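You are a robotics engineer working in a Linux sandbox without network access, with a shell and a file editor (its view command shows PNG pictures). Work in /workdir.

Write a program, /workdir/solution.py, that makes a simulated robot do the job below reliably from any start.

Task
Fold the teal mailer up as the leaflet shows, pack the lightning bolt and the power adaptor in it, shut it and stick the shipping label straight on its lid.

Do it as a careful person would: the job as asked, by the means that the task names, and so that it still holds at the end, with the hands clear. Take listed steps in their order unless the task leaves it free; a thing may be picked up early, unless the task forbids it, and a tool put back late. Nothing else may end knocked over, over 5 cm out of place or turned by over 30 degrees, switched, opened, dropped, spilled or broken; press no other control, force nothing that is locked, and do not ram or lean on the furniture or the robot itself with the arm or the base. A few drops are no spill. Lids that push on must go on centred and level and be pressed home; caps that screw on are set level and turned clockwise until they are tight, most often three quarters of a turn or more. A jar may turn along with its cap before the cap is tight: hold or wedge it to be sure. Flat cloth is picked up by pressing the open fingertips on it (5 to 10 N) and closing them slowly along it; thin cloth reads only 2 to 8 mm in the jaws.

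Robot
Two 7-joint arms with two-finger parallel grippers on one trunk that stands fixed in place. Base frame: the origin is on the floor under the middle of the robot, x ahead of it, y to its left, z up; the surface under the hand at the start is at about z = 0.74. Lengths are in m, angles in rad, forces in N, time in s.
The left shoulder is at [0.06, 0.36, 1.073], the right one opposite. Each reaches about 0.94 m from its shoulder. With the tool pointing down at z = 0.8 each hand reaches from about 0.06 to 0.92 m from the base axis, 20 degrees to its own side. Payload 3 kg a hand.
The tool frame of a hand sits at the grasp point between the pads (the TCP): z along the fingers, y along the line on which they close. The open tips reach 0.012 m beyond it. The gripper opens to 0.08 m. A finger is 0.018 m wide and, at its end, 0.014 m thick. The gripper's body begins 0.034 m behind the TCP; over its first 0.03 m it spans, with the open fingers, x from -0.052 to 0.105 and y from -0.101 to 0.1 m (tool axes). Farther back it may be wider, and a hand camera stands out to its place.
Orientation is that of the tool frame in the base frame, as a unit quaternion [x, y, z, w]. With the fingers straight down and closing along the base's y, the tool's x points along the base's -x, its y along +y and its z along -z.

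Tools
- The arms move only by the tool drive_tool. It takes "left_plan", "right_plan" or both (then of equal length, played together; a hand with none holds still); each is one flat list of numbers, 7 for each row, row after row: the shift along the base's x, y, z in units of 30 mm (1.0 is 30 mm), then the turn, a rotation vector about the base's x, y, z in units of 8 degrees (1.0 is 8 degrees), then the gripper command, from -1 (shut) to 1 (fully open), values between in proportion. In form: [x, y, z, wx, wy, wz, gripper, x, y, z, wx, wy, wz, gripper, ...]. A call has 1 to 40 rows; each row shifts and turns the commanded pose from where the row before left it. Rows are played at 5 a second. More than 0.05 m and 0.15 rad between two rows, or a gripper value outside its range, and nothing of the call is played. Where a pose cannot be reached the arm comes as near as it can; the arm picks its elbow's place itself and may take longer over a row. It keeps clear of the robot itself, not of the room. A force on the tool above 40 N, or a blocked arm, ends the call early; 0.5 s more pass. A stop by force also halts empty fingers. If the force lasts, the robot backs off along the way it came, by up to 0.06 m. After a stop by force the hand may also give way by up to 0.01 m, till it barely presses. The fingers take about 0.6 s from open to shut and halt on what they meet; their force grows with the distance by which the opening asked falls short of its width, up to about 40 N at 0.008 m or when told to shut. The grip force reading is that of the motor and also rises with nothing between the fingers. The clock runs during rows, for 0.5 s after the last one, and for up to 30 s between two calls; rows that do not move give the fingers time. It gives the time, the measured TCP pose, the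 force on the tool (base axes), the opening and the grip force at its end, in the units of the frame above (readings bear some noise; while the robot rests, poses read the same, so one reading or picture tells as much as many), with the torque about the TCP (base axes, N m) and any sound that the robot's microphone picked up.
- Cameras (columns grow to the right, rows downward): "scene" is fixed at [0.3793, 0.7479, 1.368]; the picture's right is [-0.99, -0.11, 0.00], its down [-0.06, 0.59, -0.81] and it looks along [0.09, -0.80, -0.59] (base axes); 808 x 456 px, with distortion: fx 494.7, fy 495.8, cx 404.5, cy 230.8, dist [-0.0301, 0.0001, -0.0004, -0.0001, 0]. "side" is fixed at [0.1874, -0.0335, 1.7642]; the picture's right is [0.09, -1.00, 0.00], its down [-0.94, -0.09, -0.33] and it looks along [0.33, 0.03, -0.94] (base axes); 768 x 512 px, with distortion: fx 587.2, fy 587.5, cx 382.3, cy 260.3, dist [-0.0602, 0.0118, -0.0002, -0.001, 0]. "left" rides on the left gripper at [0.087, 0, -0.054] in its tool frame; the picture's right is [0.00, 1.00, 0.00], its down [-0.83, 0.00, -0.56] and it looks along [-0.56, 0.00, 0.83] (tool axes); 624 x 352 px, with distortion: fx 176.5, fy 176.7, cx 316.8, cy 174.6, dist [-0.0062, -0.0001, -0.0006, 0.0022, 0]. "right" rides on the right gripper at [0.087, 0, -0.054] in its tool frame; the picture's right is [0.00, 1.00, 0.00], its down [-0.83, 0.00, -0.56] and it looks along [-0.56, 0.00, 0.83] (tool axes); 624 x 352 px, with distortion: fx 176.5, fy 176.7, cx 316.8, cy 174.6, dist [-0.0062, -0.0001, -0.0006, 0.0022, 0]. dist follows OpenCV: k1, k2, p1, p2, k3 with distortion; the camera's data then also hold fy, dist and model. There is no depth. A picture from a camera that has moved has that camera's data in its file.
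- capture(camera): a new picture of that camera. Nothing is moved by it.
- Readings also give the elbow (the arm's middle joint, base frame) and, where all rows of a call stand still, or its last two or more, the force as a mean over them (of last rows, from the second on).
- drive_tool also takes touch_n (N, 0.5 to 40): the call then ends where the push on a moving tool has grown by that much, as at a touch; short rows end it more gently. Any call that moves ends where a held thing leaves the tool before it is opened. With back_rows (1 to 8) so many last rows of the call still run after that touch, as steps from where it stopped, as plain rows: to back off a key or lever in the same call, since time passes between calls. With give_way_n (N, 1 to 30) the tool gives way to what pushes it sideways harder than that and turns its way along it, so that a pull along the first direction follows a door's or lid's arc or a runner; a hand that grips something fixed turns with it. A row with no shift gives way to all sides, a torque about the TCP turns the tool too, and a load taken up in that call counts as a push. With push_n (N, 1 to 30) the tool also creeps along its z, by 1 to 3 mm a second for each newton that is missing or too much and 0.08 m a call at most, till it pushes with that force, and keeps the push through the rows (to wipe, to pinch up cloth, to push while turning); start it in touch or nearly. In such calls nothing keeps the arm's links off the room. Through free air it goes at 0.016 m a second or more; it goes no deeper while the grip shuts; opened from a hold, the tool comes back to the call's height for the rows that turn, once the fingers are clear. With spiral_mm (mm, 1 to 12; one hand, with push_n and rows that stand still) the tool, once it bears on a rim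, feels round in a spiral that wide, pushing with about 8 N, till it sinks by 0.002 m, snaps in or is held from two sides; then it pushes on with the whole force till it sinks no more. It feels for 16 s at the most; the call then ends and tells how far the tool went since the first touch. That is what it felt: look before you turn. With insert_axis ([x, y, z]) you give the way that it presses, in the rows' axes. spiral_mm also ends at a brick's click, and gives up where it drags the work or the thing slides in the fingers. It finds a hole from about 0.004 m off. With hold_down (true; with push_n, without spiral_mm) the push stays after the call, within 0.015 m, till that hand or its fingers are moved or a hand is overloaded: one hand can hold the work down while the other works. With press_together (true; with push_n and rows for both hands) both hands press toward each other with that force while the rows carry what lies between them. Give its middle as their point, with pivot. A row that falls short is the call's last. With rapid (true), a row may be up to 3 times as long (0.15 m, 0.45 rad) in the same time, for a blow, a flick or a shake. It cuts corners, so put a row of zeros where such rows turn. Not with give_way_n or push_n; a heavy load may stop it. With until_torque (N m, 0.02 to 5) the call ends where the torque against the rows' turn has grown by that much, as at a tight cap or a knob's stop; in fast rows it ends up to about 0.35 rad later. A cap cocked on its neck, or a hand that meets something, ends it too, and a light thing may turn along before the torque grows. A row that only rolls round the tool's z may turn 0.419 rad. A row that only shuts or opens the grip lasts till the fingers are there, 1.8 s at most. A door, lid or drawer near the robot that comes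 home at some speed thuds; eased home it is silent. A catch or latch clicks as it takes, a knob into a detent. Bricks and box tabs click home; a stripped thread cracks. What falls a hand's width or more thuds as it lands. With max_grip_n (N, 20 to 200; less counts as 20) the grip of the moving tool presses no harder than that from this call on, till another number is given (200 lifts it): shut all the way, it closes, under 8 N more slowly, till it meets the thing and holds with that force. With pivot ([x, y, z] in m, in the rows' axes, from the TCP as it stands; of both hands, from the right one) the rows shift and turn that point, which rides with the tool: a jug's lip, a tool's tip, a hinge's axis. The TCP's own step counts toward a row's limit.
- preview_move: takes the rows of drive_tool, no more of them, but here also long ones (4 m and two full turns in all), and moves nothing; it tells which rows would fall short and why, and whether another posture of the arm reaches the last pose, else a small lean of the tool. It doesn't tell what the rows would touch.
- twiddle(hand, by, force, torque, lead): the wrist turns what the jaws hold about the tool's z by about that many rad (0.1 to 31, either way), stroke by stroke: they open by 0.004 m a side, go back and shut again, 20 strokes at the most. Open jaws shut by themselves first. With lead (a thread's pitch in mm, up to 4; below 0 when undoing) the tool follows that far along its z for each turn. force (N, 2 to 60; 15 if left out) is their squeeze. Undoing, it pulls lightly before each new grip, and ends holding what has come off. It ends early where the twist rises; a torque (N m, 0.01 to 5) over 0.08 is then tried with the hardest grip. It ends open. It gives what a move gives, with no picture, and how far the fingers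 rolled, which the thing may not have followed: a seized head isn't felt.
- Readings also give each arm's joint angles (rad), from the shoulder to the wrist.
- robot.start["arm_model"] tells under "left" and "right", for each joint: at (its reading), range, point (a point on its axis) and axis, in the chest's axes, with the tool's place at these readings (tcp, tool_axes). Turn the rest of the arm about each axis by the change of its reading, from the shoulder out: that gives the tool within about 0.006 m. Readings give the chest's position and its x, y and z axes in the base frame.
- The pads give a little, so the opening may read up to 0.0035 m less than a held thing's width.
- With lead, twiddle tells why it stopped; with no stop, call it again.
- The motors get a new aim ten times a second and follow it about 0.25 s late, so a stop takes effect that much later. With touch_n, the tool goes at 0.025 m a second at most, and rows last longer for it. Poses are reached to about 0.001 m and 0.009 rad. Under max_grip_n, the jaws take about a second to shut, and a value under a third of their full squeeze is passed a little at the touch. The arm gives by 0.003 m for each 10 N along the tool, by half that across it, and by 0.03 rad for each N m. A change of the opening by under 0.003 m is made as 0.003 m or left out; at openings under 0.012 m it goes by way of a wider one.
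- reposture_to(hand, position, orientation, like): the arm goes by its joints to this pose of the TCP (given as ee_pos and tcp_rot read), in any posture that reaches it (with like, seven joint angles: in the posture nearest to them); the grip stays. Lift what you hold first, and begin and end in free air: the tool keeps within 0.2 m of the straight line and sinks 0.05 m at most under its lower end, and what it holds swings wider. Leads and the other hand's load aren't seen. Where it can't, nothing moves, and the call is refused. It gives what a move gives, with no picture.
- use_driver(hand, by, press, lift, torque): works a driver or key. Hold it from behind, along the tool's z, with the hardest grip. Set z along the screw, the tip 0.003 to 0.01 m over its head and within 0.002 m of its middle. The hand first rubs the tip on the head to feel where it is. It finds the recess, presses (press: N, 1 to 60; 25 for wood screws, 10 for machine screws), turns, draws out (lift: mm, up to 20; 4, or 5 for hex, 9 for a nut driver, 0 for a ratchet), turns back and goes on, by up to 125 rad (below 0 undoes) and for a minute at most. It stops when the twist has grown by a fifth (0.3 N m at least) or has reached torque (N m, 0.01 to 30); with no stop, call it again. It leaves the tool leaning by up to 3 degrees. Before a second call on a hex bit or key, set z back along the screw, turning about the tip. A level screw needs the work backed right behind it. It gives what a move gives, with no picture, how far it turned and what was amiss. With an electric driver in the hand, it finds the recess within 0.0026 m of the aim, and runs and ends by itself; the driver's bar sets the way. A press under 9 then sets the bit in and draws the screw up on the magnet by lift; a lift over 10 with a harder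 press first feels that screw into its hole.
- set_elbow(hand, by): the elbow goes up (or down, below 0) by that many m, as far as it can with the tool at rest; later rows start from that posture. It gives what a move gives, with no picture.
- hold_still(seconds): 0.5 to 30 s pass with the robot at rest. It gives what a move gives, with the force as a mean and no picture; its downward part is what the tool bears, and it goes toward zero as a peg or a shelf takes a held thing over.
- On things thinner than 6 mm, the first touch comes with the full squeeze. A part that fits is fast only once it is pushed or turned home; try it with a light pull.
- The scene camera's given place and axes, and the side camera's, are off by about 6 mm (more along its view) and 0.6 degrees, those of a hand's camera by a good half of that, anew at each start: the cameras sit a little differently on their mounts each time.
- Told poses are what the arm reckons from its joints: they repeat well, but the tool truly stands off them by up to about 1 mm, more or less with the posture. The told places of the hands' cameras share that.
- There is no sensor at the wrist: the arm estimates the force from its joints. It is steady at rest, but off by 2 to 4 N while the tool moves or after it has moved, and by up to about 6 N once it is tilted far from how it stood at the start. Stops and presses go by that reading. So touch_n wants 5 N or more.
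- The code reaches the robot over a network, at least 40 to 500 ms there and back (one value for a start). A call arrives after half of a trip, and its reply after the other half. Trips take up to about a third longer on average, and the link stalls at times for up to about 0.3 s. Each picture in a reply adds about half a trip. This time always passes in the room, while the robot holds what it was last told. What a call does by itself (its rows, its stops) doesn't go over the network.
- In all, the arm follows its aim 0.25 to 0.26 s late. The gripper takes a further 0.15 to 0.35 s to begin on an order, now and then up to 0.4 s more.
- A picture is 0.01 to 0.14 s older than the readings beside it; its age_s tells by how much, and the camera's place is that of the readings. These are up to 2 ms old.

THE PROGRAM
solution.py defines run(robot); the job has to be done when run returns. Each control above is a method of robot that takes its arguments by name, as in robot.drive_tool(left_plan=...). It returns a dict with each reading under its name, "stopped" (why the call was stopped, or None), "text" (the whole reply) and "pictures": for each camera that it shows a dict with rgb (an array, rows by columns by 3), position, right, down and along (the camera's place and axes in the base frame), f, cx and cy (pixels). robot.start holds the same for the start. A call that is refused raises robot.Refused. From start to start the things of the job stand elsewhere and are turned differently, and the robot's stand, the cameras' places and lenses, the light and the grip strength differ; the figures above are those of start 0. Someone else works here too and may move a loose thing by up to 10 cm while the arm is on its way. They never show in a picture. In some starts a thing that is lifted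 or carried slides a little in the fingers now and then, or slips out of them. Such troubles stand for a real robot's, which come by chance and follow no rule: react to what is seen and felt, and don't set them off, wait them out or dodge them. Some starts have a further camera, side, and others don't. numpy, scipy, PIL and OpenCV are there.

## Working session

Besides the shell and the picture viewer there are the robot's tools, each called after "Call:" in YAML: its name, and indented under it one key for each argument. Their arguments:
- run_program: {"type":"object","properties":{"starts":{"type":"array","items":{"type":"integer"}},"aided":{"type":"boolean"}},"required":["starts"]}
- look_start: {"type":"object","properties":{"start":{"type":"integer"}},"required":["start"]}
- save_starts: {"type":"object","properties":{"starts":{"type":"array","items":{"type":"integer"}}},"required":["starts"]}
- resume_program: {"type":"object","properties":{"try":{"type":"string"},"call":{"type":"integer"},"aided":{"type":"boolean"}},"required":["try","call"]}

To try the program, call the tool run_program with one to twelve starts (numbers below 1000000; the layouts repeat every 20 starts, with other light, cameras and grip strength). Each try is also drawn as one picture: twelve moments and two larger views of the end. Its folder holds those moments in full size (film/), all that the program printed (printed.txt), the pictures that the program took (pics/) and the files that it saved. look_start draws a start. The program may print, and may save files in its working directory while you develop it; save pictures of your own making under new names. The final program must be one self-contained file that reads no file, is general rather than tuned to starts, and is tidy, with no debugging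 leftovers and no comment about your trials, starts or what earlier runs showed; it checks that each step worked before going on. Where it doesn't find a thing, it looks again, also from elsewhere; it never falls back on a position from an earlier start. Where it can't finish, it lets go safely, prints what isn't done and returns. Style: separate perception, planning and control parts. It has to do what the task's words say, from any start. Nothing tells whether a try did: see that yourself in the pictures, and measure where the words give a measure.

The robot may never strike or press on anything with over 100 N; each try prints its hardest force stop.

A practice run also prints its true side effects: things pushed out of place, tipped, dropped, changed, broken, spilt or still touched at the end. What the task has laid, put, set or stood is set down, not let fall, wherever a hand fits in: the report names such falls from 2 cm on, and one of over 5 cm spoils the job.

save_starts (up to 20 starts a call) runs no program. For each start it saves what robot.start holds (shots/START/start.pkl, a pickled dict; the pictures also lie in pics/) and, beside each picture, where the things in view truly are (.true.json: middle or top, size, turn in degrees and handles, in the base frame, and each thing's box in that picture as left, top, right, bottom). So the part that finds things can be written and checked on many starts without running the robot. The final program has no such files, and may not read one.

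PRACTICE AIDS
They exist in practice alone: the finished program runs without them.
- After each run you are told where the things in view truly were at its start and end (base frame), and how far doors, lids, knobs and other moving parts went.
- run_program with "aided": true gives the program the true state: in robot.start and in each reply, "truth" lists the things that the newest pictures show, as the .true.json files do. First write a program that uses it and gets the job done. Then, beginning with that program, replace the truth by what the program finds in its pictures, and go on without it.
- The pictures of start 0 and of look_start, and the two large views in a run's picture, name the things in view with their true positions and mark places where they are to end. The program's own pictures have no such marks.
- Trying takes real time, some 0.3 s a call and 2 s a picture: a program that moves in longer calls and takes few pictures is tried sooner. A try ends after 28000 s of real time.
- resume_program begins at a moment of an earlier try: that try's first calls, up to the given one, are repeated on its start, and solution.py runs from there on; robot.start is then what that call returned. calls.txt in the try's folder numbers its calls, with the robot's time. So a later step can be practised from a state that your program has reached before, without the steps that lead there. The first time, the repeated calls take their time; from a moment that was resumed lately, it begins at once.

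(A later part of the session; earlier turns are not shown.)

```bash
cd /workdir; sed -n 420,800p src/job.py; cat src/main.py
```

```text
        raising = (175, 70, 0, 33), (160, 91, -30, 30), (139, 103, -70, 25), (119, 106, -90, 25), (97, 99, -90, 30)
        arms.go(worker, *[ramp(frame, *key) for key in raising], step=10)
        dbg(self, 'raised', worker)
        rolling = ((161, 62, 30, 60), (161, 62, 30, 60), (142, 48, 35, 60), (133, 38, 35, 60), (112, 48, 26, 48),
                   (94, 50, 16, 46), (94, 32, 12, 40), (94, 27, 8, 26), (95, 27, 4, 17))
        ready = astride(frame, 97, 24.5, 0, 15)
        arms.go(worker, *[astride(frame, *key) for key in rolling], ready, ready, step=5, loose=True)
        dbg(self, 'rolled', worker)
        arms.clicks = 0
        for width in (8.4, 8.0, 8.8, 8.6, 8.2, 8.8) * 4:
            arms.press(worker, 22, 18, width)
            dbg(self, f'press {width}', worker)
            arms.press(worker, 22, 8, 15)
            dbg(self, 'open', worker)
            if arms.clicks:
                break
            arms.let_up(worker, 11)
            arms.go(worker, ready, step=2, loose=True)
        arms.press(worker, 27, 8, 22)
        arms.let_up(worker, 20)
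        if arms.clicks:
            self.locked.add(frame.side)
        arms.go(worker, astride(frame, 105, 110, 0, 30), astride(frame, 200, 180, 0, 30))

    def make_side(self, side, site, then):
        worker, fixed = HAND[side], -side in self.locked
        path = [self.watching(worker), watch(side, site.origin, 230), *side_extremes(site.mirrored(side), fixed)]
        self.arms.ready({worker: path}, self.attempt // 2, 85)
        self.take_front_wall(self.box.mirrored(side))
        frame = self.drag(site, side)
        if self.crease(worker + " outer") < 20:
            self.fold_ears(frame, fixed)
            self.check_ears(frame)
        self.roll_side(frame, fixed)
        self.leave_front_wall(self.drag(then, side))

    # ---- packing

    def holds(self, item):
        return abs(self.arms.measured("left").width - item.width) < 6

    def pick(self, item, goal):
        """Picks an item up with the left hand, in a posture that also suits the goal."""
        arms, hand = self.arms, "left"
        place = handy(item, self.places[item.name])
        arms.ready({hand: [watch(-1, self.sites.home.origin), over_item(item, place, 160, 70), item_grasp(item, place, 30, 70),
                           over_item(item, goal, 130, 0), item_grasp(item, goal, 6, 0)]}, self.attempt // 2)
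        arms.go(hand, over_item(item, place, 160, 70))
        for height in (110, 40, 40, 40):
            arms.go(hand, over_item(item, place, height, 70))
            fit = best_fit(SHAPES[item.name], [state_of(place)], ON_TABLE, self.eyes.views(hand))
            dbg(self, f'hover {height}', est=(item.name, fit))
            if fit["support"] < GLIMPSED:
                raise Trouble(f"the {item.name} is not where it was")
            shift = np.linalg.norm(place_of(fit).origin - place.origin)
            self.places[item.name] = place = handy(item, place_of(fit))
            if height == 40 and shift < 6:
                break
        arms.go(hand, over_item(item, place, 40, 70), 15.0, item_grasp(item, place, 30, 70), item_grasp(item, place, item.grip_z, 70))
        arms.grip(hand, 0)
        dbg(self, 'gripped', hand)
        if not self.holds(item):
            raise Trouble(f"the {item.name} is not between the jaws")

    @contextmanager
    def carrying(self, item, goal):
        """Picks an item up, and sets it back down if what follows goes wrong."""
        self.pick(item, goal)
        place = self.places[item.name]
        try:
            self.arms.go("left", 20.0, item_grasp(item, place, 30, 0), 45.0, over_item(item, place, 130, 0))
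            yield
        except self.troubles:
            if self.holds(item) and self.arms.told["left"].width == 0:
                self.arms.move({"left": [raised(self.arms.told["left"], TABLE + 140)]})
                self.put_down(item, place)
            raise

    def release(self, item, place, height):
        """Lowers the held item until the fingertips are at a height or it stands, and lets go."""
        arms, hand = self.arms, "left"
        arms.go(hand, item_grasp(item, place, height + 16, 0), step=12)
        arms.move({hand: [item_grasp(item, place, height, 0)]}, step=4, touch_n=7)
        dbg(self, 'low', hand)
        arms.grip(hand, item.width + 7)
        arms.go(hand, item_grasp(item, place, 30, item.width + 7), over_item(item, place, 80, item.width + 7), step=20)

    def put_down(self, item, place):
        self.arms.go("left", over_item(item, place, 130, 0), item_grasp(item, place, 30, 0))
        self.release(item, place, item.grip_z + 0.5)
        self.places[item.name] = place

    def slid(self, item, place):
        """How far the held item has slid from `place`, where it would be had it stayed put in the jaws."""
        fit = best_fit(SHAPES[item.name], [state_of(place)], {"x": 8.0, "y": 8.0, "z": 4.0, "yaw": 3.0}, self.eyes.views("left"))
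        dbg(self, f'held {place_of(fit).origin - place.origin}', 'left', est=(item.name, fit))
        if not self.holds(item):
            raise Trouble(f"the {item.name} has slipped out")
        return place_of(fit).origin - place.origin if fit["support"] > GLIMPSED else np.zeros(3)

    def spot(self, item):
        return Place(self.box.point((*item.spot, 0)), self.box.yaw + item.turn)

    def inside(self, place):
        return gap(place.origin[None], [(self.box, INSIDE)]) == 0

    def pack(self, item):
        arms, hand = self.arms, "left"

        def above(x, y, z, width=0):
            return shifted(item_grasp(item, self.spot(item), z, width), self.box.axes @ (x, y, 0))

        self.locate(item)
        if not self.inside(self.places[item.name]):
            self.stand_back()
            with self.carrying(item, self.spot(item)):
                arms.go(hand, above(-230, -70, 130))
                self.has_moved("right")
                arms.go(hand, above(0, -50, 130), 20.0, above(0, -25, 90), above(0, 0, 85))
                spot = self.spot(item)
                slid = self.slid(item, Place(spot.origin + (85 - item.grip_z) * UP, spot.yaw))
                goal = Place(spot.origin - (*slid[:2], 0), spot.yaw)
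                arms.go(hand, item_grasp(item, goal, 80, 0))
                self.release(item, goal, 24.5)
            arms.go(hand, above(0, -25, 110, 70))
            fit = best_fit(SHAPES[item.name], [{**state_of(spot), "z": TABLE + CARD}], ON_TABLE, self.eyes.views(hand))
            dbg(self, 'packed', hand, est=(item.name, fit))
            arms.go(hand, above(0, -50, 130, 70), above(-230, -70, 130, 70))
            if fit["support"] < 0.3 or not self.inside(place_of(fit)):
                raise Trouble(f"the {item.name} is not seen in the box")
        self.packed.add(item)

    # ---- shutting

    def hold_rim(self, frame):
        """Sets the hand opposite the frame's side just over the front wall's top edge."""
        holder = HAND[-frame.side]
        self.arms.go(holder, shifted(rim_press(frame, 100, 170), frame.axes @ (0, -20, 0)), rim_press(frame, 40))
        self.confirm()
        self.arms.go(holder, rim_press(frame, 4), step=10)

    def leave_rim(self, frame):
        holder = HAND[-frame.side]
        self.arms.let_up(holder, 11)
        self.arms.go(holder, rim_press(frame, 40), rim_press(frame, 70, 170))

    def crease_tuck(self):
        arms, frame, hand, holder = self.arms, self.box.mirrored(-1), "left", "right"
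        first = self.crease("tuck")
        self.stand_back(left=ELBOW_UP)
        self.hold_rim(frame)
        arms.go(hand, shifted(tuck_pinch(frame, first, 60, 130), 40 * UP), tuck_pinch(frame, first, 60, 40),
                15.0, tuck_pinch(frame, first, 60))
        arms.pinch(hand, "the tuck flap")
        arms.hold_down(holder, 22)
        arms.go(hand, *[tuck_pinch(frame, tuck, 0) for tuck in np.linspace(first, 125, 27)[1:]])
        arms.wait(3)
        dbg(self, 'tuck', hand, holder)
        arms.go(hand, *[tuck_pinch(frame, tuck, 0) for tuck in range(120, 69, -5)])
        arms.grip(hand, 30)
        arms.go(hand, 10.0, tuck_pinch(frame, 70, 30, 40), 45.0, shifted(tuck_pinch(frame, 20, 30, 150), 40 * UP))
        self.leave_rim(frame)

    def crease_wing(self, side):
        arms, frame, hand, holder = self.arms, self.box.mirrored(side), HAND[side], HAND[-side]
        first = max(0.0, self.crease(hand + " wing"))
        around = wing_grasp(frame, first, -first, 60, back_off=28.5)
        self.hold_rim(frame)
        arms.go(hand, shifted(around, frame.axes @ (110, 0, 60)), 20.0, around)
        arms.pinch(hand, "the lid's wing")
        arms.hold_down(holder, 22)
        arms.go(hand, *[wing_grasp(frame, angle, -angle, 0) for angle in np.linspace(first, 60, 13)[1:]])
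        arms.wait(3)
        keys = (60, -58, 10), (64, -52, 20), (70, -44, 32), (78, -36, 42), (86, -28, 46), (98, -20, 46)
        arms.go(hand, *[wing_grasp(frame, *key) for key in keys], turn=4, loose=True)
        arms.swing_elbow(hand, ELBOW_OUT)   # or the wrist may flip over on the way out
        arms.wait(2)
        dbg(self, 'wing', hand, holder)
        away = wing_grasp(frame, 45, 0, 70)
        arms.go(hand, 10.0, wing_grasp(frame, 80, -10, 50), away, 45.0, shifted(away, frame.axes @ (130, 0, 60)), loose=True)
        self.leave_rim(frame)

    def overfold_wings(self):
        """Folds both wings flat against the lid at once, so that they spring back to about square."""
        frames = {hand: self.box.mirrored(side) for side, hand in HAND.items()}

        def both(path, **options):
            self.arms.go_both({hand: path(frame) for hand, frame in frames.items()}, **options)

        self.stand_back()
        both(lambda f: [shifted(wing_cage(f, 200, 28, 10), 40 * UP), wing_cage(f, 160, 28, 10)])
        self.confirm()
        both(lambda f: [wing_cage(f, 130, 28, 10), 6.0, wing_cage(f, 76, 28, 10)])
        both(lambda f: [wing_cage(f, *key) for key in ((64, 26), (58, 16), (57, 11), (57, 11))], step=2, loose=True)
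        self.arms.wait(3)
        dbg(self, 'flat', 'left', 'right')
        both(lambda f: [2.0, wing_cage(f, 60, 31), wing_cage(f, 76, 31, 4), 6.0, wing_cage(f, 110, 31, 10),
                        45.0, shifted(wing_cage(f, 200, 31, 10), 60 * UP)], loose=True)

    def tuck_in(self, box):
        """Folds the lid and its tuck flap between the jaws, until the end of the flap is behind the front wall.

        Then the jaws widen as the hind finger pushes the lid down, or its end would wedge between them."""
        arms, hand, least = self.arms, HAND[box.side], (self.lid_angle(), self.crease("tuck"))
        ready = corner_grasp(box, 0, least, 10)
        arms.go(hand, shifted(ready, box.axes @ (190, 20, 90)), shifted(ready, box.axes @ (0, 20, 50)))
        self.confirm()
        arms.go(hand, 15.0, ready, corner_grasp(box, 0, least))
        arms.go(hand, *[corner_grasp(box, stage, least) for stage in np.arange(0.25, 8.1, 0.25)], loose=True)
        dbg(self, 'tucked', hand)
        keys = (161, -9, 62), (163, -6, 68), (166, -3, 74), (170, 0, 79), (182, 6, 79)
        arms.go(hand, *[lid_push(box, *key) for key in keys], step=1, turn=1, loose=True)
        dbg(self, 'down', hand)
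        arms.go(hand, shifted(arms.told[hand], 25 * UP), box.pose((0, -35, TOP_Z + 25), 0))

    def shut_lid(self):
        arms, box = self.arms, self.box.mirrored(self.near_side())
        hand = HAND[box.side]
        self.stand_back()
        arms.go(HAND[-box.side], watch(-box.side, box.origin, 305))
        if self.lid_angle() < 150:
            self.tuck_in(box)
        else:
            arms.go(hand, box.pose((0, -35, TOP_Z + 70), 0))
        arms.go(hand, box.pose((0, -35, TOP_Z + 4), 0), step=4)
        arms.press(hand, 10, 10)
        dbg(self, 'pressed', hand)
        arms.let_up(hand, 30)

    # ---- labelling

    def see_label(self, guess, spreads, *hands):
        fit = best_fit(SHAPES[LABEL], [state_of(guess)], spreads, self.eyes.views(*hands))
        dbg(self, f'label {guess.local(place_of(fit).origin)} {np.array([fit[k] for k in ("yaw", "pitch", "roll")])}', est=(LABEL, fit))
        return place_of(fit) if fit["support"] > SEEN else None

    def label_spot(self):
        return Place(self.box.point((*LABEL_SPOT, TOP_Z + MID)), self.box.yaw)

    def approach_label(self):
        """Brings the right hand before the label's free end, and returns the heading that it will hold it with."""
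        arms, hand, spot, options = self.arms, "right", self.label_spot(), []
        for cost, heading in ((0, 0), (0.05, 180)):
            path = sum(label_ways(self.places[LABEL], spot, heading), [])
            rated = arms.reach[hand].postures(path, arms.joints(hand), 60)
            options += [(rating - cost, heading, path[0], joints) for rating, joints in rated]
        if not options:
            raise Trouble("the label is out of reach")
        _, heading, first, joints = sorted(options, key=lambda option: -option[0])[self.attempt // 2 % len(options)]
        dbg(self, f'label heading {heading} {_:.2f} {joints}')
        arms.bring({"left": (watch(-1, self.box.origin, 230), ELBOW_OUT), hand: (first, joints)})
        for number in (1, 2):
            arms.go(hand, label_ways(self.places[LABEL], spot, heading).looking[number])
            seen = self.see_label(self.places[LABEL], ON_TABLE, hand)
            if seen is None:
                self.places[LABEL] = place_of(self.find(LABEL, {"z": TABLE + FEEDER_HEIGHT}))
                raise Trouble("the label is not where it was")
            self.places[LABEL] = seen
        return heading

    def take_label(self):
        """Peels the label off its feeder, and returns the heading that it is held with."""
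        arms, hand, heading = self.arms, "right", self.approach_label()
        ways = label_ways(self.places[LABEL], self.label_spot(), heading)
        arms.go(hand, *ways.lifting, step=5.0)
        dbg(self, 'at label', hand)
        for _ in range(2):
            if arms.grip(hand, 0) < 2.5:
                break
            dbg(self, 'TROUBLE crumpled', hand)
            arms.grip(hand, 14)
            arms.move({hand: [shifted(backed(arms.told[hand], 3), 2 * UP)]}, loose=True)
        dbg(self, 'pinched', hand)
        arms.grip(hand, 0)
        arms.move({hand: ways.peeling}, step=5.0, loose=True)
        if self.see_label(self.places[LABEL], {"x": 3.0, "y": 3.0, "yaw": 2.0}, hand) is not None:
            raise Trouble("the label is still on its feeder")
        return heading

    def stick_label(self):
        """Lays the label on from its far end. The left hand pins it, or the glue would hold it to a finger."""
        arms, hand, helper = self.arms, "right", "left"
        heading = self.take_label()
        self.has_moved(helper)
        spot = self.label_spot()
        ways = label_ways(self.places[LABEL], spot, heading)
        arms.move({hand: ways.over[:1]}, loose=True)
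        arms.move({hand: [10.0, ways.over[1], 2.0, *ways.laying]}, loose=True)
        dbg(self, 'laid', hand)
        arms.go(helper, label_dab(spot, -100, 60, 160), label_dab(spot, 0, 45, 60), 10.0, label_dab(spot, 0, 38, 4))
        arms.hold_down(helper, 10)
        dbg(self, 'pinned', hand, helper)
        self.labelled = True
        arms.go(hand, *ways.leaving[:-1], 30.0, ways.leaving[-1], step=2, loose=True)
        arms.let_up(helper, 12)
        arms.go(helper, label_dab(spot, 0, 45, 60), label_dab(spot, -100, 60, 160))
        arms.go(hand, spot.pose((170, -40, 150), heading, (0, -15)))

    def smooth_label(self):
        """Presses the label on all over."""
        arms, hand, spot = self.arms, HAND[self.near_side()], self.label_spot()
        spot = self.see_label(spot, ON_TABLE)
        if spot is None:
            raise Trouble("the label is not seen on the lid")
        spot = spot.mirrored(SIDE[hand])
        arms.go_both({HAND[-spot.side]: [watch(-spot.side, spot.origin, 305)], hand: [spot.pose((0, 34, 60), 0)]})
        for y in (32, 11, -11, -32):
            for x in (-16, 16):
                arms.go(hand, spot.pose((x, y, 8), 0), 3.0, spot.pose((x, y, 1), 0))
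                arms.press(hand, 8, 6)
                dbg(self, 'dab', hand)
                arms.let_up(hand, 12)
        self.stand_back()
        self.smoothed = self.see_label(self.label_spot(), ON_TABLE) is not None

    # ---- the whole

    def steps(self):
        def reached(**least):
            return lambda: all(self.crease(name.replace("_", " ")) >= angle for name, angle in least.items())

        def side(number, *sites):
            name = HAND[number]
            return Step(f"rolling the {name} side", lambda: self.make_side(number, *(getattr(self.sites, site) for site in sites)),
                        {**rolled(name), "front": 88.0, "back": 88.0},
                        lambda: number in self.locked and self.crease(name + " outer") > 75)

        def packing(item):
            return Step(f"packing the {item.name}", lambda: self.pack(item), {}, lambda: item in self.packed)

        def wing(number):
            name = HAND[number] + " wing"
            return Step(f"creasing the {name}", lambda: self.crease_wing(number), {name: 54.0}, lambda: self.crease(name) > 40)

        return [
            Step("finding the things", self.survey, None, lambda: self.sites),
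            Step("making room", self.clear_site, {}, lambda: not self.in_the_way()),
            Step("sliding the sheet clear", self.slide_sheet, {},
                 lambda: np.linalg.norm(self.sheet_site().origin - self.box.origin) < 15),
            Step("raising the front wall", self.raise_front, {"front": 60.0}, reached(front=45)),
            Step("raising the back wall", self.begin_back, {"back": 57.0, "front": 60.0}, reached(back=45)),
            Step("standing the walls up", self.overfold_walls, {"front": 82.0, "back": 79.0}, reached(front=75, back=73)),
            side(-1, "left", "left"), side(1, "right", "home"), packing(BOLT), packing(ADAPTOR),
            Step("creasing the tuck flap", self.crease_tuck, {"tuck": 67.0}, reached(tuck=55)),
            wing(-1), wing(1),
            Step("squaring the wings", self.overfold_wings, {"left wing": 92.0, "right wing": 92.0},
                 reached(left_wing=80, right_wing=80)),
            Step("shutting the lid", self.shut_lid, {"lid": 90.0, "tuck": 89.0}, reached(lid=78)),
            Step("laying the label on", self.stick_label, {}, lambda: self.labelled),
            Step("pressing the label on", self.smooth_label, {}, lambda: self.smoothed),
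        ]

    def guarded(self, name, act):
        """Tells whether an action ran through. If it did not, the hands let go."""
        try:
            act()
            return True
        except self.troubles as trouble:
            print(f"Trouble in {name}: {trouble}")
            dbg(self, f'TROUBLE {trouble}', 'left', 'right')
            self.arms.withdraw()
            return False

    def perform(self, step):
        """Tries a step until it is seen to be done, and tells whether it is."""
        for self.attempt in range(ATTEMPTS):
            if step.done():
                return True
            dbg(self, f'==== {step.name} {self.attempt}')
            self.guarded(step.name, step.act)
            if step.expect is not None and not any(self.guarded("looking", lambda: self.look(step.expect)) for _ in range(2)):
                return False
        return step.done()


def run(robot):
    job = Job(robot)
    steps = job.steps()
    while steps and job.perform(steps[0]):
        steps.pop(0)
    if steps:
        job.guarded("standing clear", job.overview)
        print("Not done: " + "; ".join(step.name for step in steps) + ".")
    else:
        print("The mailer is folded, packed, shut and labelled.")
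```

```bash
cd /workdir; cat src/ctl.py src/card.py
```

```text
# ======================================================================================
# Control: the arms
# ======================================================================================

class Trouble(Exception):
    """A step did not go as planned."""


class Arms:
    """Plays lists of poses, and keeps the pose that each hand was last told."""

    def __init__(self, robot):
        self.robot = robot
        self.reply = robot.start
        self.reach = {hand: Reach(robot.start, hand) for hand in SIDE}
        self.told = {hand: self.measured(hand) for hand in SIDE}
        self.clicks = 0

    def measured(self, hand):
        return Pose(np.array(self.reply[hand + "_ee_pos"]) * 1000,
                    Rotation.from_quat(self.reply[hand + "_tcp_rot"]).as_matrix(),
                    min(self.reply[hand + "_grip_width"] * 1000, 80.0))

    def force(self, hand):
        return np.array(self.reply[hand + "_contact_force"])

    def joints(self, hand):
        return np.array(self.reply[hand + "_joint angles"])

    def settle(self, hand):
        """Takes the measured pose for the told one, after a call that chose its own way."""
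        self.told[hand] = opened(self.measured(hand), self.told[hand].width)

    def astray(self, hand):
        there, told = self.measured(hand), self.told[hand]
        return np.linalg.norm(there.pos - told.pos) > 14 or Rotation.from_matrix(there.rot @ told.rot.T).magnitude() > 0.1

    @staticmethod
    def rows(poses):
        rows = []
        for a, b in zip(poses, poses[1:]):
            turn = np.degrees(Rotation.from_matrix(b.rot @ a.rot.T).as_rotvec())
            rows += [*(b.pos - a.pos) / 30, *turn / 8, np.clip(b.width / 40 - 1, -1, 1)]
        return [float(value) for value in rows]

    def move(self, paths, step=45.0, turn=7.5, loose=False, **options):
        """Plays a path for one hand or for both, and returns why it did not get to the end, or None.

        With `loose`, the jaws only guide the work, so the path goes on when they lose touch with it."""
        tracks = {hand: stepped(hand, [self.told[hand], *path], step, turn) for hand, path in paths.items()}
        count = max(len(track) for track in tracks.values())
        for track in tracks.values():
            track += [track[-1]] * (count - len(track))
        done = 0
        while done < count - 1:
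            parts = {hand: [self.told[hand]] + track[done + 1:done + 41] for hand, track in tracks.items()}
            self.reply = self.robot.drive_tool(**{hand + "_plan": self.rows(part) for hand, part in parts.items()}, **options)
            text, stopped = self.reply["text"], self.reply["stopped"]
            self.clicks += sum(line.count("click") for line in text.splitlines() if "heard" in line)
            self.told.update({hand: part[-1] for hand, part in parts.items()})
            if not stopped and "push_n" not in options and any(map(self.astray, parts)):
                stopped = "a hand fell short of its pose"
            for hand in SIDE:
                if hand in parts and (stopped or "push_n" in options) or re.search(hand + r" hand(\): the force| out of reach)", text):
                    self.settle(hand)
            row = re.search(r"row (\d+).*left the tool", stopped or "")
            if stopped and not (loose and row):
                return stopped
            done += max(1, int(row.group(1)) - 1) if stopped else 40
        return None

    def go_both(self, paths, **options):
        """Plays paths that have to run through."""
        stopped = self.move(paths, **options)
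        if stopped:
            raise Trouble(stopped.split(";")[0])

    def go(self, hand, *path, **options):
        self.go_both({hand: path}, **options)

    def wait(self, seconds):
        self.reply = self.robot.hold_still(seconds=seconds)

    def fly(self, hand, pose, joints):
        """Goes to a pose by the joints, and tells whether there was a way."""
        try:
            self.reply = self.robot.reposture_to(hand=hand, position=(pose.pos / 1000).tolist(), like=joints.tolist(),
                                                 orientation=Rotation.from_matrix(pose.rot).as_quat().tolist())
        except self.robot.Refused:
            return False
        self.settle(hand)
        return True

    def bring(self, goals, slack=0.4):
        """Takes hands to poses high in the air, each into the posture nearest to the joints given with it."""
        paths, flights = {}, {}
        for hand, (pose, like) in goals.items():
            reach, here = self.reach[hand], self.told[hand]
            wanted = reach.solve(pose, like)[0]
            path = [raised(here, TABLE + 260), pose]
            joints, ease = reach.follow([here, *path], self.joints(hand))
            if ease < 0.05 or np.abs(joints - wanted).max() > slack:
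                path, flights[hand] = [opened(raised(here, TABLE + 320), pose.width)], reach.unfolded(pose, wanted)
            paths[hand] = path
        self.move(paths)
        for hand, flight in flights.items():
            if not self.fly(hand, *flight):
                self.move({hand: [stopover(SIDE[hand])]})
                if not self.fly(hand, *flight) and self.fly(hand, stopover(SIDE[hand]), ELBOW_UP):
                    self.fly(hand, *flight)
        short = {hand: [pose] for hand, (pose, _) in goals.items() if np.linalg.norm(self.told[hand].pos - pose.pos) > 10}
        if short:
            self.go_both(short)

    def ready(self, paths, choice=0, swivel=75.0):
        """Brings hands to the starts of their paths, in postures from which they can follow them."""
        goals = {}
        for hand, path in paths.items():
            rated = self.reach[hand].postures(path, self.joints(hand), swivel)
            if not rated:
                raise Trouble(f"the {hand} arm cannot get there")
            good = [joints for rating, joints in rated if rating > 0] or [rated[0][1]]
            goals[hand] = path[0], good[choice % len(good)]
        self.bring(goals, 0.15)

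    def swing_elbow(self, hand, like):
        """Moves the elbow toward a posture while the tool stays where it is."""
        reach, joints = self.reach[hand], self.joints(hand)
        wanted = reach.solve(self.told[hand], np.r_[like[:6], joints[6]])[0]
        rise = reach.forward(wanted)[2][3, 2] - reach.forward(joints)[2][3, 2]
        if abs(rise) > 25:
            self.reply = self.robot.set_elbow(hand=hand, by=float(rise) / 1000)

    def grip(self, hand, width):
        """Sets the opening, and returns what it then reads."""
        self.move({hand: [opened(self.told[hand], width)] * 2})
        return self.measured(hand).width

    def pinch(self, hand, what):
        if not 1.5 < self.grip(hand, 0) < 5:
            raise Trouble(what + " is not between the jaws")

    def let_go(self, hand, width, stroke):
        """Opens the jaws from a standing wall. Card may cling to a pad, so a short stroke strips it off."""
        self.grip(hand, 12)
        self.move({hand: [shifted(self.told[hand], stroke), self.told[hand]]}, step=3.0, loose=True)
        self.grip(hand, width)

    def touch(self, hand, by):
        """Feels along `by`, and tells whether the tool met something."""
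        return bool(self.move({hand: [shifted(self.told[hand], by)]}, step=1.0, touch_n=5))

    def press(self, hand, force, rows=6, width=None):
        """Pushes along the tool with a steady force, while the jaws go to `width`."""
        pose = self.told[hand] if width is None else opened(self.told[hand], width)
        self.move({hand: [pose] * rows}, push_n=force, loose=True)

    def hold_down(self, hand, force=18.0):
        """From just above the work, presses it onto the table until the hand is moved again."""
        for _ in range(3):
            stopped = self.move({hand: [self.told[hand]] * 8}, push_n=force, hold_down=True, insert_axis=[0, 0, -1])
            if not stopped and self.force(hand)[2] > force / 2:
                return
        raise Trouble(f"the {hand} hand finds nothing to press on")

    def let_up(self, hand, by=25.0):
        self.move({hand: [shifted(self.told[hand], by * UP)] * 2}, step=6.0, loose=True)
        self.settle(hand)

    def withdraw(self):
        """Lets go with both hands, and draws them back the way they point."""
        for hand in SIDE:
            self.settle(hand)
        for hand in SIDE:
            if self.told[hand].pos[2] < TABLE + 250:
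                self.move({hand: [opened(backed(self.told[hand], 2), min(80, self.measured(hand).width + 12))] * 4}, loose=True)
                self.move({hand: [backed(self.told[hand], 30), 40.0, backed(self.told[hand], 100)]}, step=10, loose=True)


# ======================================================================================
# The mailer. Its frame: the middle of its floor, y toward the lid, z up from the table.
# ======================================================================================

TABLE = 740.0
CARD = 3.0
MID = CARD / 2
HALF_DEPTH = 56.3     # front and back creases
EAR_X = 90.0
SIDE_X = 93.2
WALL = 63.1           # every wall's height, crease to crease
TOP_Z = MID + WALL
LID_END = 229.1       # the crease between lid and tuck flap
WING_X = 82.0

Panel = namedtuple("Panel", "parent hinge outward outline")


def both_ways(half):
    return half + [(-x, y) for x, y in reversed(half)]


def flat_panels():
    panels = {
        "floor": Panel(None, None, None, both_ways([(93.2, -56.3), (93.2, 56.3)])),
        "front": Panel("floor", (0, -56.3), (0, -1), both_ways([(90, -56.3), (90, -119.3), (10.5, -119.3), (6, -110)])),
        "back": Panel("floor", (0, 56.3), (0, 1), both_ways([(90, 56.3), (90, 119.4)])),
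        "lid": Panel("back", (0, 119.4), (0, 1), both_ways([(82, 119.4), (82, 229.1)])),
        "tuck": Panel("lid", (0, 229.1), (0, 1), both_ways([(77.5, 229.1), (76, 266), (71, 279), (59, 285)])),
    }
    ear = [(90, 59), (141.3, 60), (141.3, 101.5), (116, 115), (90, 117)]
    for side, name in HAND.items():
        def add(part, parent, hinge, outline):
            panels[f"{name} {part}"] = Panel(parent, (side * hinge, 0), (side, 0), [(side * x, y) for x, y in outline])

        add("front ear", "front", EAR_X, [(x, -y) for x, y in ear])
        add("back ear", "back", EAR_X, ear)
        add("wing", "lid", WING_X, [(82, 121), (97, 125), (112, 136), (125, 152), (135.2, 169), (135.2, 203), (82, 222)])
        add("outer", "floor", SIDE_X, [(93.2, -57.5), (156.3, -57.5), (156.3, 57.5), (93.2, 57.5)])
        add("top", f"{name} outer", 156.3, [(156.3, -54), (163, -54), (163, 54), (156.3, 54)])
        add("inner", f"{name} top", 163, [(163, -53.5), (222.7, -50.7), (222.7, 50.7), (163, 53.5)])
    return panels


PANELS = flat_panels()


def fold(angles):
    """For each panel, the rotation and shift that take it from the flat sheet to the given crease angles."""
    placed = {"floor": (np.eye(3), np.zeros(3))}
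    for name, panel in PANELS.items():
        if panel.parent:
            rot, shift = placed[panel.parent]
            hinge = np.array([*panel.hinge, MID])
            own = spin(np.array([panel.outward[1], -panel.outward[0], 0]) * angles.get(name, 0.0))
            placed[name] = rot @ own, rot @ (hinge - own @ hinge) + shift
    return placed


def on_panel(angles, name, x, y, off=0.0):
    """Where a point of the flat sheet, `off` above its middle plane, lies once folded."""
    rot, shift = fold(angles)[name]
    return rot @ np.array([x, y, MID + off]) + shift



# The other things. An item is gripped at `heading`, and goes to `spot` in the box, turned by `turn`.
Item = namedtuple("Item", "name size heading width grip_z spot turn")
BOLT = Item("lightning bolt", (120.0, 50.0), -153.0, 38.0, 6.0, (-20.0, 2.0), 45.0)
ADAPTOR = Item("power adaptor", (66.0, 38.0), 180.0, 38.0, 10.0, (40.0, -5.0), 90.0)
ITEMS = (BOLT, ADAPTOR)
LABEL = "shipping label"
LABEL_SPOT = (20.0, 1.0)   # its middle on the shut mailer, as the leaflet shows
MAILER = "teal mailer"
FEEDER = [(-60, 60, -20.5, 97.5), (-30, 30, -45, 0)]   # its body and the label's free end, in the label's frame
FEEDER_HEIGHT = 75.0
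```

```bash
cd /workdir; cat src/see.py; cat src/geo.py
```

```text
# ======================================================================================
# Perception: models of the things are fitted to the outlines in the hands' pictures.
# A thing's state is a dict of x, y, z, yaw, pitch and roll, and for the mailer its creases.
# ======================================================================================

WOOD = np.array([170.0, 140.0, 102.0])   # every picture is balanced so that the table has this colour
ON_TABLE = {"x": 30.0, "y": 30.0, "yaw": 10.0}   # how far a thing on the table may be off a guess


def excess(a, b):
    return (a - b) / (a + b + 20)


# For each colour, the test that its pixels pass and a level that falls at its edges.
COLOURS = {
    "teal": lambda r, g, b: (excess(g, r) > 0.12, g - r),
    "yellow": lambda r, g, b: ((excess(g, b) > 0.33) & (excess(g, r) > -0.14), g - 1.5 * b),
    "grey": lambda r, g, b: ((abs(r - b) < 0.08 * (r + b) + 14) & (abs(g - r) < 0.06 * (g + r) + 9), -g),
    "white": lambda r, g, b: ((b > 165) & (r > 165), b),
    "wood": lambda r, g, b: ((abs(excess(r, g) - 0.09) < 0.05) & (abs(excess(r, b) - 0.24) < 0.08) & (r > 70), r - b),
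}


def place_of(state):
    return Place((state["x"], state["y"], state["z"]), state["yaw"], 1, state.get("pitch", 0.0), state.get("roll", 0.0))


def state_of(place):
    return dict(zip("xyz", place.origin), yaw=place.yaw, pitch=place.pitch, roll=place.roll)


def signed_area(polygon):
    x, y = np.asarray(polygon, float).T[:2]
    return (x @ np.roll(y, -1) - y @ np.roll(x, -1)) / 2


def level_face(outline, z):
    """An outline at a height, anticlockwise from above."""
    face = np.array([(x, y, z) for x, y in outline], float)
    return face if signed_area(face) > 0 else face[::-1]


def prism(outline, low, high):
    top, foot = level_face(outline, high), level_face(outline, low)
    return [top] + [np.array([top[i], top[i - 1], foot[i - 1], foot[i]]) for i in range(len(top))]


def rectangle(x0, x1, y0, y1):
    return [(x0, y0), (x1, y0), (x1, y1), (x0, y1)]


class Shape:
    """Faces of one colour, each anticlockwise from outside. A mailer's faces ride on its panels."""

    def __init__(self, colour, faces, panels=None):
        self.colour, self.faces, self.panels = colour, faces, panels
        self.rings = np.split(np.arange(sum(map(len, faces))), np.cumsum([len(face) for face in faces])[:-1])

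    def corners(self, state):
        faces = self.faces
        if self.panels:
            placed = fold(state)
            faces = [face @ placed[name][0].T + placed[name][1] for name, face in zip(self.panels, faces)]
        return place_of(state).point(np.vstack(faces))


def bolt_faces():
    """Two zigzags of tube, each the other turned half round."""
    faces, line = [], np.array([(-55.0, -6.0), (0.5, 19.5), (4.0, 6.2), (50.0, 12.6)])
    for a, b in [*zip(line, line[1:]), *zip(-line, -line[1:])]:
        across = np.array([a[1] - b[1], b[0] - a[0]]) * 2.8 / np.linalg.norm(b - a)
        faces += prism([a - across, b - across, b + across, a + across], 5.0, 16.0)
    return faces


SHAPES = {
    MAILER: Shape("teal", [level_face(panel.outline, z)[::way] for z, way in ((CARD, 1), (0, -1)) for panel in PANELS.values()],
                  2 * list(PANELS)),
    BOLT.name: Shape("yellow", bolt_faces()),
    ADAPTOR.name: Shape("grey", prism(both_ways([(30, -18.8), (32.7, -16), (32.7, 16), (30, 18.8)]), 1.3, 20.7)),
    LABEL: Shape("white", [level_face(rectangle(-30, 30, -45, 45), 0.0)]),
    "feeder": Shape("grey", prism(rectangle(*FEEDER[0]), -FEEDER_HEIGHT, 0.0)),
}


class View:
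    """One picture. `mount` is how far its camera sits off its told place: a shift and a turn in its own axes."""

    def __init__(self, picture, mount):
        self.mount = mount
        self.position = np.array(picture["position"]) * 1000
        self.axes = np.array([picture["right"], picture["down"], picture["along"]])
        self.focal = np.array([picture["f"], picture.get("fy", picture["f"])])
        self.centre = np.array([picture["cx"], picture["cy"]])
        self.distortion = np.array(picture.get("dist", [0.0] * 5), float)
        rgb = np.asarray(picture["rgb"], np.float32)
        r, g, b = rgb.transpose(2, 0, 1)
        wood = (r > 90) & (0.72 * r < g) & (g < 0.92 * r) & (0.48 * r < b) & (b < 0.72 * r)
        self.rgb = rgb * (WOOD / np.median(rgb[wood], axis=0)).astype(np.float32) if wood.sum() > 2000 else rgb
        self.size = np.array(r.shape[::-1])
        self.layers = {}

    def layer(self, colour):
        """The pixels of a colour, with specks and print closed, and its level."""
        if colour not in self.layers:
            mask, level = COLOURS[colour](*self.rgb.transpose(2, 0, 1))
            mask = cv2.morphologyEx(mask.astype(np.float32), cv2.MORPH_CLOSE, np.ones((3, 3)))
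            if colour == "grey":   # teal and wood blend to thin lines of it
                mask = cv2.morphologyEx(mask, cv2.MORPH_OPEN, np.ones((3, 3)))
            self.layers[colour] = mask, level
        return self.layers[colour]

    def mounted(self):
        return self.position + self.mount[:3] @ self.axes, spin(self.mount[3:]) @ self.axes

    def project(self, points):
        position, axes = self.mounted()
        seen = (points - position) @ axes.T
        x, y = (seen[:, :2] / np.maximum(seen[:, 2:], 5.0)).T
        k1, k2, p1, p2, k3 = self.distortion
        r = x * x + y * y
        near = np.minimum(r, 6.0)
        swell, fade = 1 + near * (k1 + near * (k2 + near * k3)), near / np.maximum(r, 1e-9)
        bent = np.c_[x * swell + fade * (2 * p1 * x * y + p2 * (r + 2 * x * x)),
                     y * swell + fade * (p1 * (r + 2 * y * y) + 2 * p2 * x * y)]
        return bent * self.focal + self.centre

    def ground(self, pixels, z):
        """Where the rays through pixels meet the level z; far off for those that never do."""
        position, axes = self.mounted()
        flat = cv2.undistortPoints(((pixels - self.centre) / self.focal)[:, None], np.eye(3), self.distortion)[:, 0]
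        rays = np.c_[flat, np.ones(len(flat))] @ axes
        return position + rays * ((z - position[2]) / np.minimum(rays[:, 2:], -1e-3))

    def shows(self, colour, points):
        return sample(self.layer(colour)[0], self.project(points)) > 0.5

    def silhouette(self, shape, corners):
        """The pixels that a shape covers, and those of its faces that are turned to the camera."""
        pixels, cover = self.project(corners), np.zeros(self.size[::-1], np.uint8)
        rings = [ring for ring in shape.rings if signed_area(pixels[ring]) < 0]
        for ring in rings:
            cv2.fillPoly(cover, [np.round(pixels[ring] * 16).astype(np.int32)], 1, shift=4)
        return cover, rings


def sample(image, pixels):
    """An image's values at an array of pixel positions; zero outside it."""
    return map_coordinates(image, np.moveaxis(pixels[..., ::-1], -1, 0), order=1)


class Outline:
    """Points along a shape's outline in one view, each with the nearest edge of its colour across that outline."""

    def __init__(self, view, shape, corners, reach):
        self.view = view
        cover, rings = view.silhouette(shape, corners)
        sides = np.array([(a, b) for ring in rings for a, b in zip(ring, np.roll(ring, -1))], int).reshape(-1, 2)
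        pixels = view.project(corners)
        counts = np.clip(np.linalg.norm(pixels[sides[:, 0]] - pixels[sides[:, 1]], axis=1) / 3, 1, 30).astype(int)
        self.ends = np.repeat(sides, counts, axis=0)
        self.parts = np.array([(i + 0.5) / count for count in counts for i in range(count)])[:, None]
        points = self.points(corners)
        along = self.points(corners, 0.01) - points
        normals = np.c_[-along[:, 1], along[:, 0]] / (np.linalg.norm(along, axis=1, keepdims=True) + 1e-9)
        cover = cover.astype(np.float32)
        keep = (sample(cover, points + 2.5 * normals) < 0.3) & (sample(cover, points - normals) > 0.5)
        keep &= ((points > 4) & (points < view.size - 5)).all(axis=1)
        self.ends, self.parts, self.normals, points = self.ends[keep], self.parts[keep], normals[keep], points[keep]

        steps = np.arange(-reach - 3, reach + 3.1, 0.5)
        mask, level = (sample(image, points[:, None] + steps[:, None] * self.normals[:, None]) for image in view.layer(shape.colour))
        leaving = (mask[:, 3:-9] - mask[:, 9:-3]) * (1 - 0.5 * (steps[6:-6] / reach) ** 2)
        window = leaving.argmax(axis=1)[:, None] + np.arange(1, 11)
        fall = np.maximum(np.take_along_axis(level[:, :-1] - level[:, 1:], window, axis=1), 0) ** 2 + 1e-6
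        self.edges = points + self.normals * (((steps[window] + 0.25) * fall).sum(axis=1) / fall.sum(axis=1))[:, None]
        self.found = leaving.max(axis=1) > 0.3

    def points(self, corners, further=0.0):
        start, end = corners[self.ends[:, 0]], corners[self.ends[:, 1]]
        return self.view.project(start + (end - start) * (self.parts + further))

    def misses(self, corners):
        """How many pixels each point lies off its edge."""
        return ((self.points(corners) - self.edges) * self.normals).sum(axis=1)[self.found]


def overlap(shape, state, views):
    """How many more of the pixels that a shape covers have its colour than have not."""
    corners = shape.corners(state)
    return sum((2 * view.layer(shape.colour)[0][view.silhouette(shape, corners)[0] > 0] - 1).sum() for view in views)


def search(shape, state, spreads, views):
    """A rough fit: changes one value at a time, by ever smaller steps, while the overlap grows."""
    best = overlap(shape, state, views)
    for scale in (1.0, 0.5, 0.25, 0.12):
        for _ in range(6):
            before = best
            for name, spread in spreads.items():
                for way in (scale, -scale):
                    trial = {**state, name: state.get(name, 0.0) + way * spread}
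                    score = overlap(shape, trial, views)
                    if score > best:
                        best, state = score, trial
            if best == before:
                break
    return state


def refine(shape, state, spreads, views, mounts=()):
    """A fine fit to the edges, which also adjusts the given cameras' mounts.

    `spreads` tells which values are free and how far they may be off. The result's "support"
    is the share of the outline that lies on an edge."""
    state = {**dict.fromkeys(spreads, 0.0), **state}
    knobs = [(state, name, spread, state[name]) for name, spread in spreads.items()]
    knobs += [(mount, i, spread, 0.0) for mount in mounts for i, spread in enumerate([3.0] * 3 + [0.3] * 3)]

    def misses():
        corners = shape.corners(state)
        return np.concatenate([outline.misses(corners) for outline in outlines])

    for reach, tolerance in ((8, 4.0), (5, 2.0), (3, 1.0), (3, 0.6), (3, 0.6)):
        outlines = [Outline(view, shape, shape.corners(state), reach) for view in views]
        miss, slopes = misses(), []
        for values, key, spread, _ in knobs:
            values[key] += 0.01 * spread
            slopes.append((misses() - miss) / 0.01)
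            values[key] -= 0.01 * spread
        slopes, change = np.array(slopes).T, np.zeros(len(knobs))
        strayed = np.array([(values[key] - first) / spread for values, key, spread, first in knobs])
        for _ in range(4):
            weighted = slopes.T / (1 + ((miss + slopes @ change) / tolerance) ** 2) ** 2 * 0.3
            change = -np.linalg.solve(weighted @ slopes + np.eye(len(knobs)), weighted @ miss + strayed)
        for (values, key, spread, _), amount in zip(knobs, change):
            values[key] += amount * spread
    state["support"] = (abs(misses()) < 1.2).sum() / max(20, sum(len(outline.found) for outline in outlines))
    return state


def best_fit(shape, guesses, spreads, views):
    """The best fit near any of the guessed states."""
    starts = [*guesses, *(search(shape, guess, spreads, views) for guess in guesses)]
    return max((refine(shape, start, spreads, views) for start in starts), key=lambda fit: overlap(shape, fit, views))


def discover(shape, state, views):
    """Looks for a thing at every patch of its colour and about its size that lies within the arms' reach."""
    def middle(mask):
        return view.ground(np.argwhere(mask)[::3, ::-1], state["z"])[:, :2].mean(axis=0)

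    def centred(yaw):
        guess = {**state, "x": centre[0], "y": centre[1], "yaw": yaw}
        for _ in range(2):
            cover = view.silhouette(shape, shape.corners(guess))[0]
            if cover.any():
                guess.update(zip("xy", (guess["x"], guess["y"]) + centre - middle(cover)))
        return guess

    fits, tried = [{**state, "support": 0.0}], []
    for view in views:
        _, labels, stats, _ = cv2.connectedComponentsWithStats(view.layer(shape.colour)[0].astype(np.uint8))
        for label in np.flatnonzero(stats[1:, cv2.CC_STAT_AREA] > 25) + 1:
            centre = middle(labels == label)
            if not (100 < centre[0] < 1000 and abs(centre[1]) < 750) or any(np.linalg.norm(centre - old) < 10 for old in tried):
                continue
            if 0.25 < stats[label, cv2.CC_STAT_AREA] / (1 + view.silhouette(shape, shape.corners(centred(0)))[0].sum()) < 2.5:
                tried.append(centre)
                turns = sorted(map(centred, range(-180, 180, 15)), key=lambda turn: -overlap(shape, turn, views))
                fits += [refine(shape, search(shape, turn, ON_TABLE, views), ON_TABLE, views) for turn in turns[:3]]
    return max(fits, key=lambda fit: fit["support"])


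def toward_feeder(label, views):
    """The label's state, turned half round if need be so that its +y end lies on the feeder."""
    return max((label, {**label, "yaw": label["yaw"] + 180}), key=lambda state: overlap(SHAPES["feeder"], state, views))


def bare(points, views):
    """Which points of the table show nothing but table in some view."""
    return np.any([view.shows("wood", points) for view in views], axis=0)


def table_edges(views):
    """The x of the table's near edge, and the y of its left end where that is seen against the floor."""
    def first_bare(start, end):
        points = np.linspace((*start, TABLE), (*end, TABLE), 300)
        return points[np.argmax(np.convolve(bare(points, views), np.ones(6), "valid"))]

    near = np.percentile([first_bare((100, y), (700, y))[0] for y in range(-400, 401, 40)], 25)
    left = np.median([first_bare((near + x, 800), (near + x, 200))[1] for x in range(20, 101, 10)])
    return float(near), float(left)


class Eyes:
    """The hands' cameras."""

    def __init__(self, robot):
        self.robot = robot
        self.mounts = {hand: np.zeros(6) for hand in SIDE}

    def views(self, *hands):
        self.robot.hold_still(seconds=0.5)
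        return [View(self.robot.capture(camera=hand)["pictures"][hand], self.mounts[hand]) for hand in hands or SIDE]

    def calibrate(self, sheet, views):
        """Finds how the cameras sit on their mounts, from views of the flat sheet. Returns the sheet's state."""
        for mount in self.mounts.values():
            mount[:] = 0
        for _ in range(2):
            sheet = refine(SHAPES[MAILER], sheet, ON_TABLE, views, self.mounts.values())
        return sheet

"""Folds the teal mailer, packs the lightning bolt and the power adaptor in it, shuts it and labels it.

The parts: geometry, the things' measures, perception, planning, and control of the arms and of the job."""

import re
from collections import namedtuple
from contextlib import contextmanager

import cv2
import numpy as np
from scipy.ndimage import map_coordinates
from scipy.spatial.transform import Rotation

# ======================================================================================
# Geometry. Lengths are in mm and angles in degrees; only the Arms class speaks metres.
# ======================================================================================

TIP = 12.2          # fingertips, beyond the TCP
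HALF_FINGER = 8.7   # half a finger's width
FINGER = 14.0       # a finger's thickness at its end
UP = np.array([0.0, 0.0, 1.0])
HAND = {1: "right", -1: "left"}
SIDE = {"right": 1, "left": -1}
MIDDLE_HEADING = {"left": 125.0, "right": -125.0}   # the middle of each wrist's roll

Pose = namedtuple("Pose", "pos rot width")


def sin(angle):
    return np.sin(np.radians(angle))


def cos(angle):
    return np.cos(np.radians(angle))


def wrap(angle, middle=0.0):
    return (angle - middle + 180.0) % 360.0 - 180.0 + middle


def toward(heading, amount=1.0):
    return np.array([cos(heading), sin(heading)]) * amount


def spin(vector):
    """The rotation matrix of a rotation vector given in degrees."""
    return cv2.Rodrigues(np.radians(np.asarray(vector, float)))[0]


def attitude(heading, lean=(0.0, 0.0)):
    """The tool pointing down with its camera toward `heading`, then its wrist leant toward +x and +y."""
    upright = np.array([[cos(heading), sin(heading), 0], [sin(heading), -cos(heading), 0], [0, 0, -1]])
    return spin([-lean[1], lean[0], 0]) @ upright


def heading_and_lean(rot):
    """The inverse of attitude()."""
    wrist = -rot[:, 2]
    flat = np.hypot(wrist[0], wrist[1])
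    lean = wrist[:2] / max(flat, 1e-9) * np.degrees(np.arctan2(flat, wrist[2]))
    upright = spin([lean[1], -lean[0], 0]) @ rot
    return np.degrees(np.arctan2(upright[1, 0], upright[0, 0])), lean


def corner(heading, lean, direction, width=0.0):
    """The corner of the fingertips (tool axes) that stands out farthest in a direction."""
    signs = np.sign(np.round(np.asarray(direction, float) @ attitude(heading, lean), 6))
    return np.array([signs[0] * HALF_FINGER, signs[1] * (width / 2 + FINGER), TIP])


class Place:
    """A frame on the table. With side -1 its x is mirrored, so that one plan serves either hand."""

    def __init__(self, origin, yaw, side=1, pitch=0.0, roll=0.0):
        self.origin = np.array(origin, float)
        self.yaw, self.side, self.pitch, self.roll = float(yaw), side, pitch, roll
        self.axes = Rotation.from_euler("ZXY", [yaw, pitch, roll], degrees=True).as_matrix() @ np.diag([side, 1.0, 1.0])

    def mirrored(self, side):
        return Place(self.origin, self.yaw, side, self.pitch, self.roll)

    def point(self, local):
        return self.origin + np.asarray(local, float) @ self.axes.T

    def local(self, point):
        return (np.asarray(point, float) - self.origin) @ self.axes

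    def pose(self, point, heading, lean=(0.0, 0.0), width=0.0, tip=(0.0, 0.0, TIP)):
        """The pose that puts the tool's point `tip` (tool axes) at `point`."""
        rot = attitude(heading, lean)
        pos = np.asarray(point, float) - rot @ np.asarray(tip, float)
        return Pose(self.point(pos), self.axes @ rot @ np.diag([1.0, self.side, 1.0]), width)


def shifted(pose, by, width=None):
    return Pose(pose.pos + np.asarray(by, float), pose.rot, pose.width if width is None else width)


def opened(pose, width):
    return pose._replace(width=width)


def backed(pose, by):
    """A pose drawn back along its tool."""
    return shifted(pose, -by * pose.rot[:, 2])


def raised(pose, height):
    """A pose lifted to at least a height."""
    return shifted(pose, max(0.0, height - pose.pos[2]) * UP)


def between(hand, start, end, step, turn):
    """Poses from start to end, rolling the wrist the way that its range allows."""
    (h0, lean0), (h1, lean1) = heading_and_lean(start.rot), heading_and_lean(end.rot)
    h0, h1 = wrap(h0, MIDDLE_HEADING[hand]), wrap(h1, MIDDLE_HEADING[hand])
    if abs(wrap(h1 - h0)) < 20:
        h1 = h0 + wrap(h1 - h0)
    angle = np.hypot(h1 - h0, np.linalg.norm(lean1 - lean0))
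    count = max(1, int(np.ceil(max(np.linalg.norm(end.pos - start.pos) / step, angle / turn) - 1e-6)))
    return [Pose(start.pos + (end.pos - start.pos) * t,
                 attitude(h0 + (h1 - h0) * t, lean0 + (lean1 - lean0) * t),
                 start.width + (end.width - start.width) * t)
            for t in np.arange(1, count + 1) / count]


def stepped(hand, path, step, turn):
    """A path cut into short steps. A number in the path sets the step length from there on."""
    poses = [path[0]]
    for item in path[1:]:
        if isinstance(item, Pose):
            poses += between(hand, poses[-1], item, step, turn)
        else:
            step = item
    return poses
```

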